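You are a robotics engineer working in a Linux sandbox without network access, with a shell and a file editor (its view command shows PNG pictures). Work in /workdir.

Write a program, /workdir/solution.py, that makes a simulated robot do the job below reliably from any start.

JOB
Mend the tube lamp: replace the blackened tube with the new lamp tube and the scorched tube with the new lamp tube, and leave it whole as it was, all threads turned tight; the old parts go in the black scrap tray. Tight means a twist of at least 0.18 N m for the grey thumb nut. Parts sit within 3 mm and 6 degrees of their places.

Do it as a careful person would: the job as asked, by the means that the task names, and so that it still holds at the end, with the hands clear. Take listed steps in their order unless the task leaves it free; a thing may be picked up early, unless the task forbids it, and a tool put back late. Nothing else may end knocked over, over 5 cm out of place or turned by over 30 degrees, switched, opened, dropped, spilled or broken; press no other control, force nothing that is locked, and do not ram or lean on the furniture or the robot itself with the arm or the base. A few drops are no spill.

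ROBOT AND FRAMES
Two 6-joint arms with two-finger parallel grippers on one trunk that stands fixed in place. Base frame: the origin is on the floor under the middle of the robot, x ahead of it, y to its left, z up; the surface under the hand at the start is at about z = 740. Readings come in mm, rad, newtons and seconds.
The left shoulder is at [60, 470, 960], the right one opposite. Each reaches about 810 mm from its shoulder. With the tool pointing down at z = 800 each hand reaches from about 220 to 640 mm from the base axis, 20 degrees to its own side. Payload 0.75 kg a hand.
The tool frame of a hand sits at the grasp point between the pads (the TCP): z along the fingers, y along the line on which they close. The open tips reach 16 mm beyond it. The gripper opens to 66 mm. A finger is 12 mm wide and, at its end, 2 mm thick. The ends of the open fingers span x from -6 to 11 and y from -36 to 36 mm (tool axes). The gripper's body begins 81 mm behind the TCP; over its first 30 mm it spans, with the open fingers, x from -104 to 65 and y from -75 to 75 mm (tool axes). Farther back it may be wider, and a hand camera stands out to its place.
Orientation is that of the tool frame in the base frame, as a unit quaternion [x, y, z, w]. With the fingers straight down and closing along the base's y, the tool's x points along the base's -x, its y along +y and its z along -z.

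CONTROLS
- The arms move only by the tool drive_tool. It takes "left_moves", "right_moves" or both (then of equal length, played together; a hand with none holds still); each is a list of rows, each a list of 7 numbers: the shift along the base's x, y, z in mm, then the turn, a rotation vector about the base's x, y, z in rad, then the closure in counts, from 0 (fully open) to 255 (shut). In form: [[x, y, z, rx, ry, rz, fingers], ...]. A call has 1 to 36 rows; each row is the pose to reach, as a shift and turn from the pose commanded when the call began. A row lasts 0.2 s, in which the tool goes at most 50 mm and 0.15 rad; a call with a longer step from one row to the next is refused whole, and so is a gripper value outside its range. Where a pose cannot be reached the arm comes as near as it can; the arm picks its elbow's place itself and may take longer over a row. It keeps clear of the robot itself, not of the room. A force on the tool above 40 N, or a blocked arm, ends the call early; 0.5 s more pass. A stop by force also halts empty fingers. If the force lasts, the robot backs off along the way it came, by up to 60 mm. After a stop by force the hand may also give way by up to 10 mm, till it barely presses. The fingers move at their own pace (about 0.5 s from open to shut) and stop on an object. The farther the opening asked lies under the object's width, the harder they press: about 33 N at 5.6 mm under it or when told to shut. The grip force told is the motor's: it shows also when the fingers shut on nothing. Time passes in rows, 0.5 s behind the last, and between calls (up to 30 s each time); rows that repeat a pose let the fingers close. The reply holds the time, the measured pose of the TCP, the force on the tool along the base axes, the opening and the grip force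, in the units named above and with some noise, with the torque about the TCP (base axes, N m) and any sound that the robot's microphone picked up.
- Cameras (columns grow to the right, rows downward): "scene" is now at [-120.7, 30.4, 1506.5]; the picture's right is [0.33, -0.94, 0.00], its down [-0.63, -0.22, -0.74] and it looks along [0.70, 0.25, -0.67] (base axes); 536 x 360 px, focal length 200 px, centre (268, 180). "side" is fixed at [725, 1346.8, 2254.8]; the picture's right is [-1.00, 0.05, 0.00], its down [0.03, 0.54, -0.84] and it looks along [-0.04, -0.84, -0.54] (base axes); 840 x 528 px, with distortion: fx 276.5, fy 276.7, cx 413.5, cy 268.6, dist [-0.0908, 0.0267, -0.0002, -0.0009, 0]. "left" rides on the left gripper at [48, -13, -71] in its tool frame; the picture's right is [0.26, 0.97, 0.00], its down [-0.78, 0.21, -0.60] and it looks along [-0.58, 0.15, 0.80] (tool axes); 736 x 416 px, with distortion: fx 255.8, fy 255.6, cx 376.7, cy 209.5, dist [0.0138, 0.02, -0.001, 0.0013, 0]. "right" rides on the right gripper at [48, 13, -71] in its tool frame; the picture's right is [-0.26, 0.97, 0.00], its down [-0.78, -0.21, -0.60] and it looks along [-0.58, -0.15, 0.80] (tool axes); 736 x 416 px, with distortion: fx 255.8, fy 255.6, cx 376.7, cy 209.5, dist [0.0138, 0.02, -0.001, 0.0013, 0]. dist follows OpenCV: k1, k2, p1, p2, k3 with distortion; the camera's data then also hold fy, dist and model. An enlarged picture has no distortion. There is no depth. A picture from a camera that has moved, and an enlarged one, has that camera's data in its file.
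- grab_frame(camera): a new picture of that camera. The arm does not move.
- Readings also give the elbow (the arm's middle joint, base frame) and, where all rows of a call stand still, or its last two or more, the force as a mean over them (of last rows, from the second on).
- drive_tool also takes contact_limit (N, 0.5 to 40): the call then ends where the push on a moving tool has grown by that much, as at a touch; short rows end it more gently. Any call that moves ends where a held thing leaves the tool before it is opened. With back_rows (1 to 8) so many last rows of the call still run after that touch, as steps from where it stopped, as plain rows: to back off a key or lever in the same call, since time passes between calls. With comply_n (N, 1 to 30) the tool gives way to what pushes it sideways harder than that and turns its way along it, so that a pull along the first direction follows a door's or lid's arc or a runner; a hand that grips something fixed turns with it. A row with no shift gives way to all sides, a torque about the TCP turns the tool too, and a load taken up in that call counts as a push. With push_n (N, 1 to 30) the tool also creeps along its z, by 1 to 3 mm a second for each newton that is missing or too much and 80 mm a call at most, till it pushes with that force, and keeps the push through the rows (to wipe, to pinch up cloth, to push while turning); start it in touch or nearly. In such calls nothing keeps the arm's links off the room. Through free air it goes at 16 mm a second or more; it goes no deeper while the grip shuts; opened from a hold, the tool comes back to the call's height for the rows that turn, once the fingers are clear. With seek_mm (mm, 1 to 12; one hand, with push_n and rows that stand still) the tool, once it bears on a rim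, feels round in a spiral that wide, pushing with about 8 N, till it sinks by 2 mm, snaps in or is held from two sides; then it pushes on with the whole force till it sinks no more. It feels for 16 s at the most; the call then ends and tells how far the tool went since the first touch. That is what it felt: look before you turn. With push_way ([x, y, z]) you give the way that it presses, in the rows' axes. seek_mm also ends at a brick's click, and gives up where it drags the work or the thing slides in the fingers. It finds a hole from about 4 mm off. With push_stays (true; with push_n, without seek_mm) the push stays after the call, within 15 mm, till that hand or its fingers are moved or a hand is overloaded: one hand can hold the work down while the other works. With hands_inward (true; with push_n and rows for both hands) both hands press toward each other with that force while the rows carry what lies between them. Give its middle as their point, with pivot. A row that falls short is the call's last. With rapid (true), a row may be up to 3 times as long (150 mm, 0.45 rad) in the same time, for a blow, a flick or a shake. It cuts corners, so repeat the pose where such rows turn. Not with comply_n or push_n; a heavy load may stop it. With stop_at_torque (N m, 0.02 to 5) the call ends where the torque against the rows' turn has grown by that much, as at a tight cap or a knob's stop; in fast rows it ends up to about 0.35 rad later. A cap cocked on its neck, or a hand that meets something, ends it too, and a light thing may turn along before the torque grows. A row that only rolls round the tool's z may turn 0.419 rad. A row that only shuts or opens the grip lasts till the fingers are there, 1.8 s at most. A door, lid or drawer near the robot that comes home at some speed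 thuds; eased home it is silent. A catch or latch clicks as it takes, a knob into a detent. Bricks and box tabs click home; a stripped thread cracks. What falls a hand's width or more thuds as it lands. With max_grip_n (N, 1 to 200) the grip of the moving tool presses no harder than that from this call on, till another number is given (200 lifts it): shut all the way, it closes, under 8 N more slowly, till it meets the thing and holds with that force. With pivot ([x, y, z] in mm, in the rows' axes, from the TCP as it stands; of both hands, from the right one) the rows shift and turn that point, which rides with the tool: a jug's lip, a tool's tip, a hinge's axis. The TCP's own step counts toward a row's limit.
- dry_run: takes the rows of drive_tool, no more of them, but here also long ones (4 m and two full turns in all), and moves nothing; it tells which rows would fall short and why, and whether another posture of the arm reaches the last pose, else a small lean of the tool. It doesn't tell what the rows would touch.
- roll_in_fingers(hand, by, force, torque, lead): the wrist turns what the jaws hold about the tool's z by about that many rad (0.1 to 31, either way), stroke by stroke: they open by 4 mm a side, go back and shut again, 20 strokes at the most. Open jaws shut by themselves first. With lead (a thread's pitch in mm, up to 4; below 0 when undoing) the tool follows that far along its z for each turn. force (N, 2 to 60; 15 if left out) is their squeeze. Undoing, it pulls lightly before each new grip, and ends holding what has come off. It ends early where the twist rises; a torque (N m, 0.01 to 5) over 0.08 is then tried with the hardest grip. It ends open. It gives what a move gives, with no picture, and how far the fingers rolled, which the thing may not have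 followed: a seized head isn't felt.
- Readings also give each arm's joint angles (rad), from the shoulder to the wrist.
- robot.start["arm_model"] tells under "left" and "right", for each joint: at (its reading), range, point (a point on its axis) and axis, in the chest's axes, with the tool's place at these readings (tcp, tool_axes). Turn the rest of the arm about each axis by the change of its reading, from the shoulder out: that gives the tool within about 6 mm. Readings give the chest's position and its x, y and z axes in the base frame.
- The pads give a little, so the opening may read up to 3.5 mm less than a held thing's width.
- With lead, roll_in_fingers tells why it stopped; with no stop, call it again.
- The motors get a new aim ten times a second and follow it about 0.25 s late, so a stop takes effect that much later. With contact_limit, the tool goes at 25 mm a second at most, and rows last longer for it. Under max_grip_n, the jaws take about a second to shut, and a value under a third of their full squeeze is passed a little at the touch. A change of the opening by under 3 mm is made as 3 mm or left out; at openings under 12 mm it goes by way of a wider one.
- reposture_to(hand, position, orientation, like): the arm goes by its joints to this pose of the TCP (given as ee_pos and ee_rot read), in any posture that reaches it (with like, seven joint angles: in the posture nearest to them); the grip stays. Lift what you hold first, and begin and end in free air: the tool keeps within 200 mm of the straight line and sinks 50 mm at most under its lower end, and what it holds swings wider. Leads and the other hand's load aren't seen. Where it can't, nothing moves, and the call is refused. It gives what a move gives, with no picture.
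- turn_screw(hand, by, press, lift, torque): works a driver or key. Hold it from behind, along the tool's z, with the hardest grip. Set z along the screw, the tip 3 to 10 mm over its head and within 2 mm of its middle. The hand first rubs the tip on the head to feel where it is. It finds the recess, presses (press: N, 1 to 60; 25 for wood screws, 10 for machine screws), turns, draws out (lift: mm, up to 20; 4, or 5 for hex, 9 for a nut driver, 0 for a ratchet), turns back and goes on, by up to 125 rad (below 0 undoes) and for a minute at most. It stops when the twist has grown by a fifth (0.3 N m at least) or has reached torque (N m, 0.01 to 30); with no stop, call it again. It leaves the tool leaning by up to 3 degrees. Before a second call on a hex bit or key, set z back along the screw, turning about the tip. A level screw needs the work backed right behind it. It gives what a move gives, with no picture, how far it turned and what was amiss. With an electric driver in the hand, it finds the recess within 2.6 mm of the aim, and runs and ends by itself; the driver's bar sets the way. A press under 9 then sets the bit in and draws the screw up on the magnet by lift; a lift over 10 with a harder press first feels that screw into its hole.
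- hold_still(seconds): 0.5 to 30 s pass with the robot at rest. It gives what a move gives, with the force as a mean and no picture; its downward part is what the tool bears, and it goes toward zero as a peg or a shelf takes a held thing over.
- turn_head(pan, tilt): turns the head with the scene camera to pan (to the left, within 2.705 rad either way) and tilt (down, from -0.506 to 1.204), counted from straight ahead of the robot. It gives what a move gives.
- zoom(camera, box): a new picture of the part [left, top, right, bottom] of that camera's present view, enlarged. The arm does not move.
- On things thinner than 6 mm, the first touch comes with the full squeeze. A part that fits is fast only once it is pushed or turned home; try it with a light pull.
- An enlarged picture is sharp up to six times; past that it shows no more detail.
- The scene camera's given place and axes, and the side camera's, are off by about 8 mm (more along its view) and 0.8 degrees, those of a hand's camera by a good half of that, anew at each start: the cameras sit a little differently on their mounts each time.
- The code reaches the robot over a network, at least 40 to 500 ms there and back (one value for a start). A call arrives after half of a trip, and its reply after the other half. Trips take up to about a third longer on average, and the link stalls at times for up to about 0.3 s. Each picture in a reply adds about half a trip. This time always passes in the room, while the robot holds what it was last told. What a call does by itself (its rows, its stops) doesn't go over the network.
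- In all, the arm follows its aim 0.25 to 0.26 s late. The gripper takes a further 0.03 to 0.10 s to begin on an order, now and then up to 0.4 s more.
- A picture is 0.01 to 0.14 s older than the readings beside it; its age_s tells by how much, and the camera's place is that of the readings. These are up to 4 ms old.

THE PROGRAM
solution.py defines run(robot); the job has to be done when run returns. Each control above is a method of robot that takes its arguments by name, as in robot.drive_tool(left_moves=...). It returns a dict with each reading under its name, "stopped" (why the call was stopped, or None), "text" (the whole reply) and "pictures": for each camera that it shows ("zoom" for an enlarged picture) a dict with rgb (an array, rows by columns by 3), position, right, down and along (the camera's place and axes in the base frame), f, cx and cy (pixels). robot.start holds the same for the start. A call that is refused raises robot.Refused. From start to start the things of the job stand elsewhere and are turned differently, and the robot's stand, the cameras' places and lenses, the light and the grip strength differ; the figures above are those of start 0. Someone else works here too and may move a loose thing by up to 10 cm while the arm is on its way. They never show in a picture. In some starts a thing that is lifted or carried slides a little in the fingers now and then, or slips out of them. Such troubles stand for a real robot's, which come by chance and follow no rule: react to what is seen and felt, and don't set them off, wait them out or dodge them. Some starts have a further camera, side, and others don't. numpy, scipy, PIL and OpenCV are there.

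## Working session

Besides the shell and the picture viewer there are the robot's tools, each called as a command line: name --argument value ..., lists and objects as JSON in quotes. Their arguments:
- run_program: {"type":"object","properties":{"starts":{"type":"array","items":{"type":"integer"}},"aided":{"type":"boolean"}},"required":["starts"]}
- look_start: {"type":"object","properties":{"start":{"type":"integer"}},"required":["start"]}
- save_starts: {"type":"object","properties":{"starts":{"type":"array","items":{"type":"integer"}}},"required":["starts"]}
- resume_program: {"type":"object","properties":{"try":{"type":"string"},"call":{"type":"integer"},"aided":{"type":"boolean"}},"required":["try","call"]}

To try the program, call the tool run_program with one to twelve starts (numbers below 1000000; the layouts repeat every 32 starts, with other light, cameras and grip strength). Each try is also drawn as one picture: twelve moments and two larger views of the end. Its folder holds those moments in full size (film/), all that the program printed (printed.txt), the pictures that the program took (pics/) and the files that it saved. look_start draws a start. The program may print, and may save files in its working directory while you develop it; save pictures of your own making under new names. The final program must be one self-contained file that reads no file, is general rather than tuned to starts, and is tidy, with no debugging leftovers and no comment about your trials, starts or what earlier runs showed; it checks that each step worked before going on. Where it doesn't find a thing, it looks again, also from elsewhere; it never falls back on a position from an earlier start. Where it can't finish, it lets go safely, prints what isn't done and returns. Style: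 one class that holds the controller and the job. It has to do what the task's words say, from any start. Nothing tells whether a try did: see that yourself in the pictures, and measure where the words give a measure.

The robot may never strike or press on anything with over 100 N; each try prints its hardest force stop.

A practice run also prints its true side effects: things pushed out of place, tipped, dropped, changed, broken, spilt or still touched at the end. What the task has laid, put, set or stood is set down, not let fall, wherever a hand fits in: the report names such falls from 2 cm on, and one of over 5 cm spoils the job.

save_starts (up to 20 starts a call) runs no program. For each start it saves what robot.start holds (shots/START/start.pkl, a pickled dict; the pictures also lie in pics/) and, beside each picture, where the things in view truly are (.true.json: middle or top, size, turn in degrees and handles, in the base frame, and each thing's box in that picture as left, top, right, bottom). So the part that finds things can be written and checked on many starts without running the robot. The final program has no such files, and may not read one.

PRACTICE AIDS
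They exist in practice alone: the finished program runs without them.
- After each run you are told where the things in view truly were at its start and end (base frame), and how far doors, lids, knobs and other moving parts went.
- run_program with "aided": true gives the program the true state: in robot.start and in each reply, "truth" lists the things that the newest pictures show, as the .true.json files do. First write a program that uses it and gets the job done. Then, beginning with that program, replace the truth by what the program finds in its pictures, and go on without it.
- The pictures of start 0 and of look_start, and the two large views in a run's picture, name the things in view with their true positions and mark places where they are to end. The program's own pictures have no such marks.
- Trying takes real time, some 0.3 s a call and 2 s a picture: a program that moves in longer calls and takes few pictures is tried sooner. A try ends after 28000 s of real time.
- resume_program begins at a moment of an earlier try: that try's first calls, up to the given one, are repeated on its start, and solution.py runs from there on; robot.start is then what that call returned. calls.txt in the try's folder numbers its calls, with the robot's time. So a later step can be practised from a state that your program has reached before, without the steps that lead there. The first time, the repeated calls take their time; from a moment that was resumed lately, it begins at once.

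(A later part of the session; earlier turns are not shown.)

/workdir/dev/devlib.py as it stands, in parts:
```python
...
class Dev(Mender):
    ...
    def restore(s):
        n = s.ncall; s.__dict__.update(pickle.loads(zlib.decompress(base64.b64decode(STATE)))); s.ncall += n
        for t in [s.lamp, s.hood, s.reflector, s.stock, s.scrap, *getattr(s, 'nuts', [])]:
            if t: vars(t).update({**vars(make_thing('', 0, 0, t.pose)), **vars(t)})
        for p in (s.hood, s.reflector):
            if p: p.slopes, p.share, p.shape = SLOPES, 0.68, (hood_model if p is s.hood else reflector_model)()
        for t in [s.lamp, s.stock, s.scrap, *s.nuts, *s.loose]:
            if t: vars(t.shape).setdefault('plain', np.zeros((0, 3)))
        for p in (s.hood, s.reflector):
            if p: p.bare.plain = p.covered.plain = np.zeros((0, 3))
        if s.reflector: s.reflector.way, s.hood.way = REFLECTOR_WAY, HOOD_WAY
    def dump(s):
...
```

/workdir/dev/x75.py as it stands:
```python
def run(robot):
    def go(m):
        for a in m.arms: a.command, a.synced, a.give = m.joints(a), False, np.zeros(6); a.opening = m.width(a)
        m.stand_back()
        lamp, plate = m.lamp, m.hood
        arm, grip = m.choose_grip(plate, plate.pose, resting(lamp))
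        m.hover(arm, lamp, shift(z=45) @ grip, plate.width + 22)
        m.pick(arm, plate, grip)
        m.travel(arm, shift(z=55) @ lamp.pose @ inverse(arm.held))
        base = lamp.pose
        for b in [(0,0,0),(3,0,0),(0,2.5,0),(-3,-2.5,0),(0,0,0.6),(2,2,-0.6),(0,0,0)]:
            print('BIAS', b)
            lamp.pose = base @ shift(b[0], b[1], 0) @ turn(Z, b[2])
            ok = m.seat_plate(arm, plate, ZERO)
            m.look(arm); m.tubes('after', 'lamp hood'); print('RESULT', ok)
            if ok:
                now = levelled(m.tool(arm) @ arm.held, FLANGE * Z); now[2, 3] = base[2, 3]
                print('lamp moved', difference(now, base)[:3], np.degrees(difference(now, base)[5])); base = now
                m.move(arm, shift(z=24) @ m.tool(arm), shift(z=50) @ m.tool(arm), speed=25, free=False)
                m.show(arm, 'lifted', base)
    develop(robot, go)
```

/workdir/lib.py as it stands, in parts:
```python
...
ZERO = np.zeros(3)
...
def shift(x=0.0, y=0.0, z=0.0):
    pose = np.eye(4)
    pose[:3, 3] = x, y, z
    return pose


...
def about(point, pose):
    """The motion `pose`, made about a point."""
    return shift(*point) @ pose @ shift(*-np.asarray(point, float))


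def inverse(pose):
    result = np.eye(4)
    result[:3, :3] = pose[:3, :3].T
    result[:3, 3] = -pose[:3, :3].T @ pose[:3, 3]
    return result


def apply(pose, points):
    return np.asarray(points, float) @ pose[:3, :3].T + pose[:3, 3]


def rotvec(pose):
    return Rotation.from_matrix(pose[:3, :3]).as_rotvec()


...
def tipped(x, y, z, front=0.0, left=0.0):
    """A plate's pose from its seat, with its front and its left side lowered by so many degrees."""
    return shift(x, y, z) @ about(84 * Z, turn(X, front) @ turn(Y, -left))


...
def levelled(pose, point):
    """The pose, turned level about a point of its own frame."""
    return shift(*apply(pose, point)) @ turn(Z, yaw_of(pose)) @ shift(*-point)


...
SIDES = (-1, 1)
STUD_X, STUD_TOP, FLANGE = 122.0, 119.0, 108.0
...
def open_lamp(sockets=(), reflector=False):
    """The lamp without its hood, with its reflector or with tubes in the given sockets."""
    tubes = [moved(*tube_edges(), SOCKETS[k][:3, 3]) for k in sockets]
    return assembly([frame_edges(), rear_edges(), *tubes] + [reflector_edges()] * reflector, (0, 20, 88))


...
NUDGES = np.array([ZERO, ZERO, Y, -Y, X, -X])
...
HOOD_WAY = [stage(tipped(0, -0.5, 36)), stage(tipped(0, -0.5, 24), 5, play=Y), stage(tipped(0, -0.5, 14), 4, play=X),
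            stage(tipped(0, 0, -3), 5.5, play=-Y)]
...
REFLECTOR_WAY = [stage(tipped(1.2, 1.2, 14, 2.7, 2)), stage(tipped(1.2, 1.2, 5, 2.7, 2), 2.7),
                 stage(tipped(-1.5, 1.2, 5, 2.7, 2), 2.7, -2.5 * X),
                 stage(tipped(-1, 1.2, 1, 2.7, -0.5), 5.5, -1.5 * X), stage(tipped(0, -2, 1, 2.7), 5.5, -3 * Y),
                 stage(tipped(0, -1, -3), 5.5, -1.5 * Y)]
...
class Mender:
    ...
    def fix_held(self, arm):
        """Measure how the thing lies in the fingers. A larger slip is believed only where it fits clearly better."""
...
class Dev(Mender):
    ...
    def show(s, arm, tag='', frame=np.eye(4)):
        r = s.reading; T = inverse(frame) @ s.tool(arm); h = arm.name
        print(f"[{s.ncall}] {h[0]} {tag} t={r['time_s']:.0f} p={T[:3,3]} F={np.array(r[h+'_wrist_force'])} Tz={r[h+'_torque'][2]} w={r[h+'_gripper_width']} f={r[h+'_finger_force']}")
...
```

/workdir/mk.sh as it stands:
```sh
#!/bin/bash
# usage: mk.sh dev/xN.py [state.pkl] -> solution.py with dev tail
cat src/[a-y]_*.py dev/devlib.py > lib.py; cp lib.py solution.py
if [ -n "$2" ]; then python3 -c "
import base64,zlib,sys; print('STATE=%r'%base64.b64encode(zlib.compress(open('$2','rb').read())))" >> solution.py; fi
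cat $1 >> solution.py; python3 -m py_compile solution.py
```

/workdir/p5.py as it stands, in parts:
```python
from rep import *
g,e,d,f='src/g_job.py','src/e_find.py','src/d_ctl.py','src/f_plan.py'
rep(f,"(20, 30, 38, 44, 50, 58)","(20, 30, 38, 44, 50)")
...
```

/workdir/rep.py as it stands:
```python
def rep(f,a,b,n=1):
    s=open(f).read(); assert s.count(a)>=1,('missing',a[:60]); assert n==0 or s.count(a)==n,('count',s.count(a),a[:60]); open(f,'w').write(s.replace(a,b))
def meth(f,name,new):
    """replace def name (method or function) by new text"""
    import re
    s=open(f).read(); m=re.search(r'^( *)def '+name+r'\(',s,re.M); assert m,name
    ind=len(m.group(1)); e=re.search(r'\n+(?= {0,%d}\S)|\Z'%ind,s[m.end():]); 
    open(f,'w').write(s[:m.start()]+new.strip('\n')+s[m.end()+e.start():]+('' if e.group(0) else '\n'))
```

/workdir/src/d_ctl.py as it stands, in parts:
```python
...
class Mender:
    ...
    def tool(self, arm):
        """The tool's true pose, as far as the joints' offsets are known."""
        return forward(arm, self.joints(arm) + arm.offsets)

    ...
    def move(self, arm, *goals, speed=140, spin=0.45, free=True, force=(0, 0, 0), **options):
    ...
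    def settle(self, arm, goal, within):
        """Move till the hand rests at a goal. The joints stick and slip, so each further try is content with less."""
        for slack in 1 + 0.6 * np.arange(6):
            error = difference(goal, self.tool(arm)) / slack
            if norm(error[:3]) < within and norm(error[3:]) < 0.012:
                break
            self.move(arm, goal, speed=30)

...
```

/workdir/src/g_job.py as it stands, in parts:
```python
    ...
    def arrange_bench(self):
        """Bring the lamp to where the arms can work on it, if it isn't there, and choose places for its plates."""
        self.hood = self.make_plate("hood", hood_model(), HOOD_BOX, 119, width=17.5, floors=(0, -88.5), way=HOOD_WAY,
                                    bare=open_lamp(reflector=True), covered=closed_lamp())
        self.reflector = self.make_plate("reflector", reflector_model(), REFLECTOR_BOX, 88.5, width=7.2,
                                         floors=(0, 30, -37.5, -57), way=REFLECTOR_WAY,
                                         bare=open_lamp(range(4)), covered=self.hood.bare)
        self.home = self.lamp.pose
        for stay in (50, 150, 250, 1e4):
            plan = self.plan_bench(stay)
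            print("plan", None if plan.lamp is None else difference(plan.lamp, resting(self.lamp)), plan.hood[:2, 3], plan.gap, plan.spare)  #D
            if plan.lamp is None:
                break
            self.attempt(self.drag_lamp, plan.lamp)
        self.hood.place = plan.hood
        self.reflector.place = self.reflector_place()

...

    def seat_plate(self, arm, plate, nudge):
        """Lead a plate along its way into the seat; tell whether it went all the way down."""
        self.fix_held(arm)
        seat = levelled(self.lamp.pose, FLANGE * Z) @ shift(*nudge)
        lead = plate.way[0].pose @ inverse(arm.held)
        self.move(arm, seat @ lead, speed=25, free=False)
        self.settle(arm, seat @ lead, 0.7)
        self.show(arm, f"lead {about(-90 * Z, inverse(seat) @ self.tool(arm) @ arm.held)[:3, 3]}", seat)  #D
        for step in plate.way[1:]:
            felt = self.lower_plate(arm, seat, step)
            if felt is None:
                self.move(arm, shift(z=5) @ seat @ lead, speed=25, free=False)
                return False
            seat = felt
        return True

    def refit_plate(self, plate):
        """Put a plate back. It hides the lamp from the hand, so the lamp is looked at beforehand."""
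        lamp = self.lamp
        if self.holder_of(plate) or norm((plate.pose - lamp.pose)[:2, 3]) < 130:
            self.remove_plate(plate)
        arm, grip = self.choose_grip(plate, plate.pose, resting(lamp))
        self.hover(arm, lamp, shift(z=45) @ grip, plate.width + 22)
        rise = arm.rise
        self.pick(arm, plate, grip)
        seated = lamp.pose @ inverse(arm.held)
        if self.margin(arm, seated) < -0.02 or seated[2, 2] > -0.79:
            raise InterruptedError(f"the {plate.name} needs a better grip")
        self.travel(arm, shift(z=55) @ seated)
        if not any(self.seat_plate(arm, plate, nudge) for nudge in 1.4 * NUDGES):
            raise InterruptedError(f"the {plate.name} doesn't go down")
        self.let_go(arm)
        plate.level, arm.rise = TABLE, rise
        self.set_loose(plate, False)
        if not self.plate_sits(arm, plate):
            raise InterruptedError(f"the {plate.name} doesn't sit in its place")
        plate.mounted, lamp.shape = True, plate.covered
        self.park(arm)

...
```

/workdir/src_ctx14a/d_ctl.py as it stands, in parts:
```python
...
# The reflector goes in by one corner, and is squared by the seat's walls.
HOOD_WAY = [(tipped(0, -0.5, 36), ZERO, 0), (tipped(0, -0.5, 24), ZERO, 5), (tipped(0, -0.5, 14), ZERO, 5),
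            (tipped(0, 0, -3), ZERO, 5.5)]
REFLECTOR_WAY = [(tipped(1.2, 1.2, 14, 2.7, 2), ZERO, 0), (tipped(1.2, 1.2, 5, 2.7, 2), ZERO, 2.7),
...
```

```bash
cd /workdir && cp src_ctx14a/d_ctl.py src_ctx14a/g_job.py src/ && cat > e1.py <<'EOF'
from rep import *
rep('src/d_ctl.py','''HOOD_WAY = [(tipped(0, -0.5, 36), ZERO, 0), (tipped(0, -0.5, 24), ZERO, 5), (tipped(0, -0.5, 14), ZERO, 5),
            (tipped(0, 0, -3), ZERO, 5.5)]''','''HOOD_WAY = [(tipped(0, -0.5, 36), ZERO, 0), (tipped(0, -0.5, 14), ZERO, 5), (tipped(0, 0, -3), ZERO, 5.5)]''')
meth('src/g_job.py','seat_plate','''
    def catch_studs(self, arm, seat):
        """Wiggle the hood down over the studs' ends; tell whether both went in. If one didn't, the hood tilts."""
        zigzag = zip((-0.5, -2.5, 1.5, -3.5, 2.5, -3.5, 2.5, -0.5, -0.5), (31, 30, 29, 28.3, 27.6, 27, 26.4, 26, 24))
        self.move(arm, *[seat @ shift(0, y, z) @ inverse(arm.held) for y, z in zigzag], speed=8, free=False)
        self.fix_held(arm)
        ends = apply(inverse(seat) @ self.tool(arm) @ arm.held, np.outer(SIDES, STUD_X * X))
        o = about(-90 * Z, inverse(seat) @ self.tool(arm) @ arm.held); self.show(arm, f"way {o[:3, 3]} {np.degrees(rotvec(o))} ends {ends[:, 2]}", seat)  #D
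        return ends[:, 2].max() < 28.5

    def lower_plate(self, arm, seat, pose, push, slack):
        """Take a plate to one pose of its way; tell whether it got there."""
        goal = seat @ pose @ inverse(arm.held)
        self.move(arm, goal, speed=12, spin=0.1, free=False, force=seat[:3, :3] @ push)
        o = about(-90 * Z, inverse(seat) @ self.tool(arm) @ arm.held); self.show(arm, f"way {o[:3, 3]} {np.degrees(rotvec(o))} short {self.tool(arm)[2, 3] - goal[2, 3]:.1f}", seat)  #D
        return self.tool(arm)[2, 3] <= goal[2, 3] + slack

    def seat_plate(self, arm, plate, nudge):
        """Lead a plate along its way into the seat; tell whether it went all the way down."""
        self.fix_held(arm)
        seat = levelled(self.lamp.pose, FLANGE * Z) @ shift(*nudge)
        lead = seat @ plate.way[0][0]
        self.move(arm, lead @ inverse(arm.held), speed=25, free=False)
        self.settle(arm, lead @ inverse(arm.held), 0.7)
        self.show(arm, f"lead {about(-90 * Z, inverse(seat) @ self.tool(arm) @ arm.held)[:3, 3]}", seat)  #D
        caught = plate is self.reflector or self.catch_studs(arm, seat)
        if caught and all(self.lower_plate(arm, seat, *stage) for stage in plate.way[1:]):
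            return True
        self.move(arm, shift(z=5) @ lead @ inverse(arm.held), speed=25, free=False)
        self.show(arm, f"backed {about(-90 * Z, inverse(seat) @ self.tool(arm) @ arm.held)[:3, 3]}", seat)  #D
        return False
''')
rep('dev/x75.py',"[(0,0,0),(3,0,0),(0,2.5,0),(-3,-2.5,0),(0,0,0.6),(2,2,-0.6),(0,0,0)]","[(0,0,0),(0,2.5,0),(0,-2.5,0),(0,1.5,0.8),(0,-1.5,0.8),(2,2,-0.8),(-3,-2,0),(3.5,0,0),(0,4,0),(0,-4,0),(0,0,1.5),(0,0,0)]")
EOF
python3 e1.py; ./mk.sh dev/x75.py runs/050_start275/state_reflector.pkl && echo ok
```

```text
ok
```

resume_program --try "050_start275" --call 539 --aided true

```text
start 275: the program ran to its end; ended at 1333 s after 158 calls; force stops 0; side effects: lamp hood is still touched; picture: runs/054_start275/film.png
truly, at the start (base frame, mm): tube lamp middle [458.0, 93.0, 799.0], turned -117.0 degrees; lamp hood middle [428.0, 108.0, 851.0], turned -117.0 degrees; lamp tube middle [422.0, 583.0, 762.0], turned -106.0 degrees; lamp tube middle [406.0, 527.0, 762.0], turned -106.0 degrees; grey thumb nut middle [485.0, 216.0, 855.0], turned -117.0 degrees; grey thumb nut middle [372.0, 0.0, 855.0], turned -117.0 degrees; black scrap tray top [401.0, -174.0, 744.0], turned -99.0 degrees; black scrap tray middle [401.0, -174.0, 755.0], turned -99.0 degrees
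truly, at the end (base frame, mm): tube lamp middle [457.0, 87.0, 799.0], turned -116.0 degrees; lamp reflector middle [427.0, 102.0, 819.0], turned -116.0 degrees; lamp hood middle [427.0, 102.0, 901.0], turned -116.0 degrees; grey thumb nut middle [434.0, 414.0, 747.0], turned -94.0 degrees; grey thumb nut middle [415.0, -303.0, 747.0], turned -159.0 degrees; blackened tube middle [406.0, -149.0, 753.0], turned 82.0 degrees; scorched tube middle [398.0, -199.0, 753.0], turned -98.0 degrees; black scrap tray top [401.0, -174.0, 744.0], turned -99.0 degrees; black scrap tray middle [401.0, -174.0, 755.0], turned -99.0 degrees; tube lamp leaflet middle [792.0, 30.0, 873.0], turned -74.0 degrees
```

```bash
cd /workdir && cat > hb.sh <<'EOF'
grep -E "BIAS|lead|way|RESULT|moved \[|TRUTH|Error|backed" $1/out.txt | grep -v "share" | sed -E 's/ t=[0-9]+ p=\[[^]]*\]//; s/ Tz=.*//; s/^\[[0-9]+\] [lr] //; s/ +/ /g; s/\.0,/,/g; s/(\.[0-9]{2})[0-9]+/\1/; s/(lead [^F]*)F.*/\1/' | tr '\n' '|' | sed 's/BIAS/\nBIAS/g'
EOF
bash hb.sh runs/054_start275
```

```text
BIAS (0, 0, 0)|lead [ 0.4 0.3 35.8] |way [-1.1 -0.2 24. ] [ 0.2 0.2 -0.3] ends [24.4 23.6] F=[ 1.9 -0.7 1.2]|way [-1. 0.1 13.7] [ 0.1 0.2 -0.3] short -0.3 F=[ 2.7 -1.6 1.7]|way [-0.7 0.3 -0.2] [ 0.1 0.1 -0.1] short 2.8 F=[ 1.3 -0.8 6.3]| TRUTH after ([457, 87, 799.0], -116.0) [([-0, -34, 52.0], -116, 0)]|RESULT True|lamp moved [0.1 0.6 0. ] -0.08|
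BIAS (0, 2.5, 0)|lead [ 0.7 -1.4 35.5] |way [-0.3 -1.5 21.8] [-0. 0.3 -0. ] ends [22.5 21.2] F=[ 1.8 -1.1 0.5]|way [-0.3 -2.5 12.8] [-0.7 0.3 -0.1] short -1.2 F=[-2. 2.3 0.6]|way [-0.2 -1. -0.2] [-0.3 0.1 -0.1] short 2.8 F=[ 0.6 -0.9 10.1]| TRUTH after ([457, 87, 799.0], -116.0) [([-0, -31, 52.0], -116, 0)]|RESULT True|lamp moved [ 1.5 -0.6 0. ] -0.13|
BIAS (0, -2.5, 0)|lead [-0.9 -1.3 34.6] |way [-0.3 0.5 22.5] [0.1 0. 0. ] ends [22.6 22.5] F=[-1.8 2. -1.2]|way [-0.2 0.8 14.3] [ 0.2 -0. 0. ] short 0.3 F=[ 0.9 -1.4 1.6]|way [-0.1 1. -0. ] [ 0.2 -0. -0. ] short 3.0 F=[ 2.2 -1.6 8.4]| TRUTH after ([457, 87, 799.0], -116.0) [([-0, -34, 52.0], -116, 0)]|RESULT True|lamp moved [-1.3 0.8 0. ] -0.00|
BIAS (0, 1.5, 0.8)|lead [ 0.8 -0.8 36.8] |way [-0.1 -1.2 21.7] [-0.4 -0. -0.6] ends [21.6 21.8] F=[ 0.7 -0.5 1. ]|way [ 0.1 -1.1 13.1] [-0.4 0.1 -0.5] short -0.9 F=[ 0.8 -1.9 1.7]|way [-0. -0.6 -0.3] [ 0.1 0.1 -0.5] short 2.7 F=[-0.8 0.6 10.6]| TRUTH after ([457, 87, 799.0], -116.0) [([-1, -33, 52.0], -116, 0)]|RESULT True|lamp moved [ 0.8 -0.4 0. ] 0.26|
BIAS (0, -1.5, 0.8)|lead [ 0. -1.1 35.1] |way [-0.1 -1.1 25. ] [-0.1 2.8 -0.1] ends [31.1 19.1] F=[ 2.8 -4.2 4.7]|backed [-1.3 -0.7 40.8] F=[ 2.2 -3.5 -6. ]| TRUTH after ([457, 87, 799.0], -116.0) [([-2, -34, 93.0], -115, 0)]|RESULT False|
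BIAS (2, 2, -0.8)|lead [-0.2 -0.5 36. ] |way [-0.2 -2.2 22. ] [-0.3 0.2 0.3] ends [22.6 21.5] F=[-1.8 2.3 -0.3]|way [-1.5 -2.2 12.1] [-0.5 -0.1 0.3] short -1.9 F=[0.4 1.5 0.5]|way [-1.7 -1.8 -0. ] [-0.4 0.2 0.4] short 3.0 F=[-3.8 3.6 7.5]| TRUTH after ([457, 87, 799.0], -116.0) [([-0, -31, 52.0], -116, 0)]|RESULT True|lamp moved [ 0.2 -0.4 0. ] -0.39|
BIAS (-3, -2, 0)|lead [-1.2 0.1 35.2] |way [ 0.4 -0.1 30.8] [ 0.1 -0. 0.1] ends [30.8 30.8] F=[ 0.8 1. 10.1]|backed [ 0.8 -0.3 40.3] F=[ 0.1 -0.3 -5.7]| TRUTH after ([457, 87, 799.0], -116.0) [([-3, -34, 93.0], -116, 0)]|RESULT False|
BIAS (3.5, 0, 0)|lead [ 0.3 -0.3 36.7] |way [-1.9 -1.2 22.3] [-0.2 0. 0.2] ends [22.4 22.2] F=[ 1.4 -1.2 1.5]|way [-2.3 -0.7 13.1] [-0.1 0. -0.1] short -0.9 F=[1.1 0.4 1.6]|way [-2.4 0.1 -0.2] [0.1 0. 0. ] short 2.8 F=[-1.2 3.2 6.4]| TRUTH after ([457, 87, 799.0], -116.0) [([1, -32, 52.0], -116, 0)]|RESULT True|lamp moved [-0.4 -1. 0. ] 0.00|
BIAS (0, 4, 0)|lead [ 0.8 -0.1 35.4] |way [-0.9 -1. 25.1] [-0.8 -2.6 1.4] ends [19.6 30.8] F=[ 1.5 -0.4 6. ]|backed [-1.4 -1.1 40.2] F=[ 1.7 -1. -5.8]| TRUTH after ([457, 87, 799.0], -116.0) [([-1, -28, 93.0], -116, 0)]|RESULT False|
BIAS (0, -4, 0)|lead [ 0.1 -0.2 37.3] |way [-0.4 0.7 24.5] [ 1. -3.1 -0.5] ends [18.1 31.3] F=[1. 1.2 3.7]|backed [-0.3 -0.9 39.6] F=[-7.9 8.4 -2.5]| TRUTH after ([457, 87, 799.0], -116.0) [([0, -37, 92.0], -116, 1)]|RESULT False|
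BIAS (0, 0, 1.5)|lead [-0.4 -0.8 35.1] |way [ 0. -0.8 23.4] [-0.2 -0.7 -0.9] ends [21.8 24.9] F=[0.8 0.7 2.2]|way [-0.1 -0.9 12.8] [-0.1 -0. -1. ] short -1.2 F=[ 1.2 -0.1 1.4]|way [-0.8 -0.7 -0.2] [ 0.1 0.1 -0.8] short 2.8 F=[ 3. -2.6 13.2]| TRUTH after ([457, 87, 799.0], -116.0) [([0, -32, 52.0], -116, 0)]|RESULT True|lamp moved [-0.4 1. 0. ] 0.66|
BIAS (0, 0, 0)|lead [-0.4 0.9 34.8] |way [-1. -1.1 22.3] [-0.1 0.2 -0.5] ends [22.6 21.9] F=[-0.4 -1.2 -0.4]|way [-0.9 -1. 13.2] [-0.3 0.1 -0.6] short -0.8 F=[ 1.1 -0.4 1.2]|way [-0.8 -0.8 -0. ] [-0. -0. -0.4] short 3.0 F=[ 2.4 -2. 6.5]| TRUTH after ([457, 87, 799.0], -116.0) [([-0, -34, 52.0], -116, 0)]|RESULT True|lamp moved [-0.3 1.1 0. ] -0.43|
```

```bash
cd /workdir && cat > e1.py <<'EOF'
from rep import *
rep('src/g_job.py',"for nudge in 1.4 * NUDGES","for nudge in plate.capture * NUDGES")
rep('src/g_job.py',"bare=open_lamp(reflector=True), covered","capture=2.4, bare=open_lamp(reflector=True), covered")
rep('src/g_job.py',"way=REFLECTOR_WAY,\n","way=REFLECTOR_WAY, capture=1.4,\n")
rep('dev/devlib.py',"s.reflector.way, s.hood.way = REFLECTOR_WAY, HOOD_WAY","s.reflector.way, s.hood.way, s.reflector.capture, s.hood.capture = REFLECTOR_WAY, HOOD_WAY, 1.4, 2.4")
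EOF
python3 e1.py; ./mk.sh dev/all.py && cat dev/all.py; cp -r src src_ctx14b
```

```text
def run(robot):
    develop(robot, lambda m: m.mend())
```

run_program --starts '[258,259,262,276,280,202,284,279,274,213,203,210]' --aided true

```text
start 258: the program ran to its end; ended at 964 s after 515 calls; force stops 0; side effects: none; picture: runs/055_start258/film.png
truly, at the start (base frame, mm): tube lamp middle [377.0, 173.0, 799.0], turned -93.0 degrees; lamp hood middle [345.0, 174.0, 851.0], turned -93.0 degrees; lamp tube middle [398.0, 477.0, 762.0], turned -90.0 degrees; lamp tube middle [398.0, 419.0, 762.0], turned -90.0 degrees; grey thumb nut middle [351.0, 296.0, 855.0], turned -93.0 degrees; grey thumb nut middle [338.0, 52.0, 855.0], turned -93.0 degrees; black scrap tray top [423.0, -295.0, 744.0], turned -120.0 degrees; blue tube tray middle [401.0, 448.0, 752.0], turned -90.0 degrees; black scrap tray middle [423.0, -295.0, 755.0], turned -120.0 degrees; tube lamp leaflet middle [680.0, 130.0, 873.0], turned -86.0 degrees
truly, at the end (base frame, mm): tube lamp middle [372.0, 175.0, 799.0], turned -93.0 degrees; lamp reflector middle [328.0, -82.0, 783.0], turned 170.0 degrees; lamp hood middle [331.0, -77.0, 763.0], turned 171.0 degrees; lamp tube middle [364.0, 250.0, 806.0], turned -93.0 degrees; lamp tube middle [362.0, 200.0, 806.0], turned -93.0 degrees; lamp tube middle [359.0, 150.0, 806.0], turned -93.0 degrees; lamp tube middle [356.0, 101.0, 806.0], turned -93.0 degrees; grey thumb nut middle [404.0, 574.0, 747.0], turned -50.0 degrees; grey thumb nut middle [335.0, 604.0, 747.0], turned -47.0 degrees; blackened tube middle [440.0, -271.0, 753.0], turned -120.0 degrees; scorched tube middle [411.0, -314.0, 753.0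], turned -120.0 degrees; black scrap tray top [423.0, -295.0, 744.0], turned -120.0 degrees; tube lamp leaflet middle [680.0, 130.0, 873.0], turned -86.0 degrees; blue tube tray middle [401.0, 448.0, 752.0], turned -90.0 degrees; black scrap tray middle [423.0, -295.0, 755.0], turned -120.0 degrees
truly, parts that move: pink mailer left inner wall turns from 90 (shut) to 0 (open) degrees: 0 at the start, 0 to 0 on the way, 0 at the end

start 259: the program ran to its end; ended at 1787 s after 806 calls; force stops 0; side effects: none; picture: runs/055_start259/film.png
truly, at the start (base frame, mm): tube lamp middle [409.0, -81.0, 799.0], turned -96.0 degrees; lamp hood middle [376.0, -77.0, 851.0], turned -96.0 degrees; lamp tube middle [342.0, 474.0, 762.0], turned -80.0 degrees; lamp tube middle [353.0, 417.0, 762.0], turned -80.0 degrees; grey thumb nut middle [388.0, 44.0, 855.0], turned -96.0 degrees; grey thumb nut middle [364.0, -199.0, 855.0], turned -96.0 degrees; black scrap tray top [473.0, -378.0, 744.0], turned -75.0 degrees; black scrap tray middle [473.0, -378.0, 755.0], turned -75.0 degrees
truly, at the end (base frame, mm): tube lamp middle [413.0, -85.0, 799.0], turned -95.0 degrees; lamp hood middle [379.0, -82.0, 851.0], turned -95.0 degrees; lamp tube middle [408.0, -9.0, 806.0], turned -95.0 degrees; lamp tube middle [399.0, -109.0, 806.0], turned -95.0 degrees; grey thumb nut middle [390.0, 39.0, 855.0], turned 48.0 degrees; blackened tube middle [475.0, -357.0, 753.0], turned 105.0 degrees; scorched tube middle [488.0, -403.0, 753.0], turned 105.0 degrees; black scrap tray top [473.0, -378.0, 744.0], turned -75.0 degrees; blue tube tray middle [351.0, 446.0, 752.0], turned -80.0 degrees; black scrap tray middle [473.0, -378.0,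 755.0], turned -75.0 degrees
truly, parts that move: pink mailer left inner wall turns from 90 (shut) to 0 (open) degrees: 0 at the start, 0 to 0 on the way, 0 at the end

start 262: the program ran to its end; ended at 1641 s after 881 calls; force stops 0; side effects: none; picture: runs/055_start262/film.png
truly, at the start (base frame, mm): tube lamp middle [410.0, 55.0, 799.0], turned -92.0 degrees; lamp hood middle [378.0, 56.0, 851.0], turned -92.0 degrees; lamp tube middle [425.0, 581.0, 762.0], turned -95.0 degrees; lamp tube middle [419.0, 523.0, 762.0], turned -95.0 degrees; grey thumb nut middle [381.0, 178.0, 855.0], turned -92.0 degrees; grey thumb nut middle [374.0, -66.0, 855.0], turned -92.0 degrees; black scrap tray top [454.0, -285.0, 744.0], turned -119.0 degrees; black scrap tray middle [454.0, -285.0, 755.0], turned -119.0 degrees
truly, at the end (base frame, mm): tube lamp middle [404.0, 49.0, 799.0], turned -95.0 degrees; lamp hood middle [370.0, 51.0, 851.0], turned -95.0 degrees; lamp tube middle [399.0, 124.0, 806.0], turned -95.0 degrees; lamp tube middle [390.0, 25.0, 806.0], turned -95.0 degrees; grey thumb nut middle [359.0, -70.0, 855.0], turned 67.0 degrees; blackened tube middle [466.0, -265.0, 753.0], turned 61.0 degrees; scorched tube middle [446.0, -307.0, 753.0], turned -119.0 degrees; black scrap tray top [454.0, -285.0, 744.0], turned -119.0 degrees; blue tube tray middle [426.0, 551.0, 752.0], turned -95.0 degrees; black scrap tray middle [454.0, -285.0, 755.0], turned -119.0 degrees
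truly, parts that move: pink mailer left inner wall turns from 90 (shut) to 0 (open) degrees: 0 at the start, 0 to 0 on the way, 0 at the end

start 276: the program ran to its end; ended at 1814 s after 971 calls; force stops 0; side effects: none; picture: runs/055_start276/film.png
truly, at the start (base frame, mm): tube lamp middle [439.0, 368.0, 799.0], turned -83.0 degrees; lamp hood middle [407.0, 364.0, 851.0], turned -83.0 degrees; lamp tube middle [438.0, 634.0, 762.0], turned -87.0 degrees; lamp tube middle [441.0, 576.0, 762.0], turned -87.0 degrees; grey thumb nut middle [393.0, 485.0, 855.0], turned -83.0 degrees; grey thumb nut middle [421.0, 243.0, 855.0], turned -83.0 degrees; black scrap tray top [448.0, -126.0, 744.0], turned -119.0 degrees
truly, at the end (base frame, mm): tube lamp middle [435.0, 363.0, 799.0], turned -87.0 degrees; lamp hood middle [403.0, 360.0, 851.0], turned -87.0 degrees; lamp tube middle [419.0, 437.0, 806.0], turned -87.0 degrees; lamp tube middle [425.0, 337.0, 806.0], turned -87.0 degrees; grey thumb nut middle [395.0, 483.0, 855.0], turned 63.0 degrees; grey thumb nut middle [409.0, 239.0, 855.0], turned 56.0 degrees; blackened tube middle [464.0, -105.0, 753.0], turned 61.0 degrees; scorched tube middle [442.0, -145.0, 753.0], turned 61.0 degrees; black scrap tray top [448.0, -126.0, 744.0], turned -119.0 degrees; blue tube tray middle [443.0, 605.0, 752.0], turned -87.0 degrees
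truly, parts that move: pink mailer left inner wall turns from 90 (shut) to 0 (open) degrees: 0 at the start, 0 to 0 on the way, 0 at the end

start 280: the program ran to its end; ended at 1894 s after 956 calls; force stops 0; side effects: none; picture: runs/055_start280/film.png
truly, at the start (base frame, mm): tube lamp middle [423.0, 81.0, 799.0], turned -81.0 degrees; lamp hood middle [391.0, 76.0, 851.0], turned -81.0 degrees; lamp tube middle [365.0, 480.0, 762.0], turned -89.0 degrees; lamp tube middle [365.0, 422.0, 762.0], turned -89.0 degrees; grey thumb nut middle [371.0, 196.0, 855.0], turned -81.0 degrees; grey thumb nut middle [410.0, -44.0, 855.0], turned -81.0 degrees; black scrap tray top [511.0, -334.0, 744.0], turned -117.0 degrees; blue tube tray middle [369.0, 451.0, 752.0], turned -89.0 degrees
truly, at the end (base frame, mm): tube lamp middle [418.0, 81.0, 799.0], turned -80.0 degrees; lamp hood middle [385.0, 76.0, 851.0], turned -81.0 degrees; lamp tube middle [394.0, 153.0, 806.0], turned -80.0 degrees; lamp tube middle [411.0, 55.0, 806.0], turned -80.0 degrees; grey thumb nut middle [365.0, 196.0, 855.0], turned 61.0 degrees; grey thumb nut middle [405.0, -44.0, 855.0], turned 11.0 degrees; blackened tube middle [528.0, -310.0, 753.0], turned 64.0 degrees; scorched tube middle [503.0, -352.0, 753.0], turned 63.0 degrees; black scrap tray top [511.0, -334.0, 744.0], turned -117.0 degrees; blue tube tray middle [369.0, 451.0, 752.0], turned -89.0 degrees; black scrap tray middle [511.0, -334.0, 755.0], turned -117.0 degrees
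truly, parts that move: pink mailer left inner wall turns from 90 (shut) to 0 (open) degrees: 0 at the start, 0 to 0 on the way, 0 at the end

start 202: the program ran to its end; ended at 1977 s after 964 calls; force stops 1, the hardest at 44 N; side effects: none; picture: runs/055_start202/film.png
truly, at the start (base frame, mm): tube lamp middle [442.0, 81.0, 799.0], turned -94.0 degrees; lamp hood middle [409.0, 84.0, 851.0], turned -94.0 degrees; lamp tube middle [384.0, 483.0, 762.0], turned -95.0 degrees; lamp tube middle [378.0, 425.0, 762.0], turned -95.0 degrees; grey thumb nut middle [419.0, 206.0, 855.0], turned -94.0 degrees; grey thumb nut middle [400.0, -38.0, 855.0], turned -94.0 degrees; black scrap tray top [446.0, -346.0, 744.0], turned -121.0 degrees; black scrap tray middle [446.0, -346.0, 755.0], turned -121.0 degrees; blue tube tray middle [385.0, 454.0, 752.0], turned -95.0 degrees; tube lamp leaflet middle [760.0, 78.0, 873.0], turned -78.0 degrees
truly, at the end (base frame, mm): tube lamp middle [446.0, 85.0, 799.0], turned -95.0 degrees; lamp hood middle [413.0, 89.0, 851.0], turned -95.0 degrees; lamp tube middle [441.0, 161.0, 806.0], turned -95.0 degrees; lamp tube middle [432.0, 61.0, 806.0], turned -95.0 degrees; grey thumb nut middle [424.0, 209.0, 855.0], turned 59.0 degrees; grey thumb nut middle [402.0, -34.0, 855.0], turned 35.0 degrees; blackened tube middle [460.0, -325.0, 753.0], turned -121.0 degrees; scorched tube middle [437.0, -367.0, 753.0], turned -121.0 degrees; black scrap tray top [446.0, -346.0, 744.0], turned -121.0 degrees; blue tube tray middle [385.0, 454.0, 752.0], turned -95.0 degrees; black scrap tray middle [446.0, -346.0, 755.0], turned -121.0 degrees
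truly, parts that move: pink mailer left inner wall turns from 90 (shut) to 0 (open) degrees: 0 at the start, 0 to 0 on the way, 0 at the end

start 284: the program ran to its end; ended at 2025 s after 979 calls; force stops 1, the hardest at 42 N; side effects: none; picture: runs/055_start284/film.png
truly, at the start (base frame, mm): tube lamp middle [458.0, 104.0, 799.0], turned -36.0 degrees; lamp hood middle [438.0, 77.0, 851.0], turned -36.0 degrees; lamp tube middle [458.0, 473.0, 762.0], turned -93.0 degrees; lamp tube middle [454.0, 415.0, 762.0], turned -93.0 degrees; grey thumb nut middle [339.0, 149.0, 855.0], turned -36.0 degrees; grey thumb nut middle [537.0, 6.0, 855.0], turned -36.0 degrees; black scrap tray top [500.0, -356.0, 744.0], turned -89.0 degrees; black scrap tray middle [500.0, -356.0, 755.0], turned -89.0 degrees
truly, at the end (base frame, mm): tube lamp middle [460.0, 100.0, 799.0], turned -42.0 degrees; lamp hood middle [438.0, 76.0, 851.0], turned -42.0 degrees; lamp tube middle [396.0, 141.0, 806.0], turned -42.0 degrees; lamp tube middle [471.0, 75.0, 806.0], turned -42.0 degrees; grey thumb nut middle [347.0, 157.0, 855.0], turned 94.0 degrees; grey thumb nut middle [529.0, -6.0, 855.0], turned 115.0 degrees; blackened tube middle [501.0, -332.0, 753.0], turned 92.0 degrees; scorched tube middle [502.0, -381.0, 753.0], turned 91.0 degrees; black scrap tray top [500.0, -356.0, 744.0], turned -89.0 degrees; blue tube tray middle [460.0, 444.0, 752.0], turned -93.0 degrees; black scrap tray middle [500.0, -356.0, 755.0], turned -89.0 degrees
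truly, parts that move: pink mailer left inner wall turns from 90 (shut) to 0 (open) degrees: 0 at the start, 0 to 0 on the way, 0 at the end

start 279: the program ran to its end; ended at 2463 s after 1248 calls; force stops 2, the hardest at 43 N; side effects: none; picture: runs/055_start279/film.png
truly, at the start (base frame, mm): tube lamp middle [474.0, 180.0, 799.0], turned -137.0 degrees; lamp hood middle [451.0, 204.0, 851.0], turned -137.0 degrees; lamp tube middle [447.0, 528.0, 762.0], turned -107.0 degrees; lamp tube middle [430.0, 473.0, 762.0], turned -107.0 degrees; grey thumb nut middle [541.0, 287.0, 855.0], turned -137.0 degrees; grey thumb nut middle [362.0, 121.0, 855.0], turned -137.0 degrees; black scrap tray top [508.0, -243.0, 744.0], turned -71.0 degrees; blue tube tray middle [442.0, 499.0, 752.0], turned -107.0 degrees; black scrap tray middle [508.0, -243.0, 755.0], turned -71.0 degrees
truly, at the end (base frame, mm): tube lamp middle [470.0, 180.0, 799.0], turned -141.0 degrees; lamp hood middle [450.0, 206.0, 851.0], turned -140.0 degrees; grey thumb nut middle [544.0, 283.0, 855.0], turned 19.0 degrees; grey thumb nut middle [355.0, 129.0, 855.0], turned 3.0 degrees; blackened tube middle [494.0, -212.0, 753.0], turned 108.0 degrees; scorched tube middle [507.0, -256.0, 753.0], turned 108.0 degrees; black scrap tray top [508.0, -241.0, 744.0], turned -71.0 degrees; blue tube tray middle [442.0, 499.0, 752.0], turned -107.0 degrees

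start 274: the program ran to its end; ended at 1583 s after 847 calls; force stops 0; side effects: none; picture: runs/055_start274/film.png
truly, at the start (base frame, mm): tube lamp middle [439.0, 212.0, 799.0], turned -106.0 degrees; lamp hood middle [407.0, 221.0, 851.0], turned -106.0 degrees; lamp tube middle [458.0, 531.0, 762.0], turned -94.0 degrees; lamp tube middle [453.0, 473.0, 762.0], turned -94.0 degrees; grey thumb nut middle [441.0, 338.0, 855.0], turned -106.0 degrees; grey thumb nut middle [374.0, 103.0, 855.0], turned -106.0 degrees; black scrap tray top [393.0, -259.0, 744.0], turned -107.0 degrees; black scrap tray middle [393.0, -259.0, 755.0], turned -107.0 degrees; blue tube tray middle [459.0, 502.0, 752.0], turned -94.0 degrees
truly, at the end (base frame, mm): tube lamp middle [439.0, 212.0, 799.0], turned -109.0 degrees; lamp hood middle [408.0, 224.0, 851.0], turned -109.0 degrees; lamp tube middle [452.0, 287.0, 806.0], turned -109.0 degrees; lamp tube middle [420.0, 192.0, 806.0], turned -109.0 degrees; grey thumb nut middle [447.0, 338.0, 855.0], turned 49.0 degrees; grey thumb nut middle [368.0, 107.0, 855.0], turned 25.0 degrees; blackened tube middle [399.0, -232.0, 753.0], turned -108.0 degrees; scorched tube middle [385.0, -279.0, 753.0], turned -107.0 degrees; black scrap tray top [393.0, -259.0, 744.0], turned -107.0 degrees; blue tube tray middle [459.0, 502.0, 752.0], turned -94.0 degrees; black scrap tray middle [393.0, -259.0, 755.0], turned -107.0 degrees
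truly, parts that move: pink mailer left inner wall turns from 90 (shut) to 0 (open) degrees: 0 at the start, 0 to 0 on the way, 0 at the end

start 213: the program ran to its end; ended at 1766 s after 854 calls; force stops 0; side effects: none; picture: runs/055_start213/film.png
truly, at the start (base frame, mm): tube lamp middle [407.0, 119.0, 799.0], turned -97.0 degrees; lamp hood middle [374.0, 123.0, 851.0], turned -97.0 degrees; lamp tube middle [458.0, 476.0, 762.0], turned -100.0 degrees; lamp tube middle [448.0, 418.0, 762.0], turned -100.0 degrees; grey thumb nut middle [389.0, 244.0, 855.0], turned -97.0 degrees; grey thumb nut middle [359.0, 2.0, 855.0], turned -97.0 degrees; black scrap tray top [401.0, -345.0, 744.0], turned -50.0 degrees; black scrap tray middle [401.0, -345.0, 755.0], turned -50.0 degrees
truly, at the end (base frame, mm): tube lamp middle [402.0, 116.0, 799.0], turned -99.0 degrees; lamp hood middle [370.0, 122.0, 851.0], turned -99.0 degrees; grey thumb nut middle [388.0, 242.0, 855.0], turned 61.0 degrees; grey thumb nut middle [351.0, 1.0, 855.0], turned 54.0 degrees; blackened tube middle [389.0, -328.0, 753.0], turned -50.0 degrees; scorched tube middle [420.0, -364.0, 753.0], turned -51.0 degrees; black scrap tray top [401.0, -345.0, 744.0], turned -50.0 degrees; blue tube tray middle [456.0, 446.0, 752.0], turned -100.0 degrees; black scrap tray middle [401.0, -345.0, 755.0], turned -50.0 degrees

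start 203: the program ran to its end; ended at 1144 s after 540 calls; force stops 0; side effects: none; picture: runs/055_start203/film.png
truly, at the start (base frame, mm): tube lamp middle [465.0, 119.0, 799.0], turned -142.0 degrees; lamp hood middle [444.0, 145.0, 851.0], turned -142.0 degrees; lamp tube middle [525.0, 524.0, 762.0], turned -104.0 degrees; lamp tube middle [510.0, 468.0, 762.0], turned -104.0 degrees; grey thumb nut middle [541.0, 220.0, 855.0], turned -142.0 degrees; grey thumb nut middle [348.0, 70.0, 855.0], turned -142.0 degrees; black scrap tray top [532.0, -279.0, 744.0], turned -103.0 degrees; black scrap tray middle [532.0, -279.0, 755.0], turned -103.0 degrees; blue tube tray middle [521.0, 495.0, 752.0], turned -104.0 degrees
truly, at the end (base frame, mm): tube lamp middle [464.0, 119.0, 799.0], turned -142.0 degrees; lamp reflector middle [695.0, 320.0, 784.0], turned 29.0 degrees; lamp hood middle [692.0, 322.0, 763.0], turned 30.0 degrees; lamp tube middle [516.0, 175.0, 806.0], turned -142.0 degrees; lamp tube middle [476.0, 144.0, 806.0], turned -142.0 degrees; lamp tube middle [437.0, 113.0, 806.0], turned -142.0 degrees; lamp tube middle [398.0, 82.0, 806.0], turned -142.0 degrees; grey thumb nut middle [523.0, 633.0, 747.0], turned -96.0 degrees; black scrap tray top [532.0, -279.0, 744.0], turned -103.0 degrees; black scrap tray middle [532.0, -279.0, 755.0], turned -103.0 degrees; tube lamp leaflet middle [823.0, 26.0, 873.0], turned -106.0 degrees; blue tube tray middle [521.0, 495.0, 752.0], turned -104.0 degrees
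truly, parts that move: pink mailer left inner wall turns from 90 (shut) to 0 (open) degrees: 0 at the start, 0 to 0 on the way, 0 at the end

start 210: the program ran to its end; ended at 1664 s after 864 calls; force stops 1, the hardest at 43 N; side effects: none; picture: runs/055_start210/film.png
truly, at the start (base frame, mm): tube lamp middle [439.0, 211.0, 799.0], turned -106.0 degrees; lamp hood middle [407.0, 220.0, 851.0], turned -106.0 degrees; lamp tube middle [458.0, 531.0, 762.0], turned -94.0 degrees; lamp tube middle [454.0, 473.0, 762.0], turned -94.0 degrees; grey thumb nut middle [441.0, 338.0, 855.0], turned -106.0 degrees; grey thumb nut middle [374.0, 103.0, 855.0], turned -106.0 degrees; black scrap tray top [393.0, -259.0, 744.0], turned -107.0 degrees; black scrap tray middle [393.0, -259.0, 755.0], turned -107.0 degrees; blue tube tray middle [459.0, 502.0, 752.0], turned -94.0 degrees
truly, at the end (base frame, mm): tube lamp middle [439.0, 210.0, 799.0], turned -109.0 degrees; lamp hood middle [407.0, 220.0, 851.0], turned -109.0 degrees; lamp tube middle [453.0, 284.0, 806.0], turned -109.0 degrees; lamp tube middle [420.0, 190.0, 806.0], turned -109.0 degrees; grey thumb nut middle [447.0, 336.0, 855.0], turned 44.0 degrees; grey thumb nut middle [369.0, 105.0, 855.0], turned 21.0 degrees; blackened tube middle [401.0, -233.0, 753.0], turned -108.0 degrees; scorched tube middle [387.0, -280.0, 753.0], turned -107.0 degrees; black scrap tray top [393.0, -259.0, 744.0], turned -107.0 degrees; blue tube tray middle [459.0, 502.0, 752.0], turned -94.0 degrees; black scrap tray middle [393.0, -259.0, 755.0], turned -107.0 degrees
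truly, parts that move: pink mailer left inner wall turns from 90 (shut) to 0 (open) degrees: 0 at the start, 0 to 0 on the way, 0 at the end
```

```bash
cd /workdir; cat > sm.sh <<'EOF'
for d in runs/$1_start*; do echo "== $d"; grep -hE "Trying|Stopped|While|mended" $d/out.txt $d/printed.txt 2>/dev/null | uniq -c | cut -c1-170; done
EOF
bash sm.sh 055
```

```text
== runs/055_start202
      3 Trying again: the right hand slid off the lamp
      1 Trying again: the left arm was stopped
      1 Trying again: the hands are in each other's way
      1 The lamp is mended.
== runs/055_start203
      8 Trying again: the hands are in each other's way
      1 Stopped because a step failed again and again. Not done: change the tubes; close the lamp; put the lamp back in its place.
      3 While letting go: the hands are in each other's way
== runs/055_start210
      1 Trying again: the left arm was stopped
      2 Trying again: the right hand slid off the lamp
      1 Trying again: the hands are in each other's way
      1 The lamp is mended.
== runs/055_start213
      2 Trying again: the right hand slid off the lamp
      1 Trying again: the hands are in each other's way
      1 The lamp is mended.
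== runs/055_start258
      8 Trying again: the hands are in each other's way
      1 Stopped because a step failed again and again. Not done: change the tubes; close the lamp; put the lamp back in its place.
      3 While letting go: the hands are in each other's way
== runs/055_start259
      1 The lamp is mended.
== runs/055_start262
      2 Trying again: the hands are in each other's way
      1 Trying again: the reflector needs a better grip
      1 The lamp is mended.
== runs/055_start274
      2 Trying again: the right hand slid off the lamp
      1 Trying again: the hands are in each other's way
      1 The lamp is mended.
== runs/055_start276
      1 Trying again: the new tube doesn't enter its socket
      1 The lamp is mended.
== runs/055_start279
      1 Trying again: the right arm was stopped
      1 Trying again: the new tube doesn't enter its socket
      1 Trying again: the left arm was stopped
      1 Trying again: the new tube doesn't enter its socket
      1 Trying again: the left arm was stopped
      1 The lamp is mended.
== runs/055_start280
      3 Trying again: the right hand slid off the lamp
      1 Trying again: the nut has gone from its place
      1 The lamp is mended.
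== runs/055_start284
      1 Trying again: the right arm was stopped
      1 Trying again: the reflector doesn't sit in its place
      1 The lamp is mended.
```

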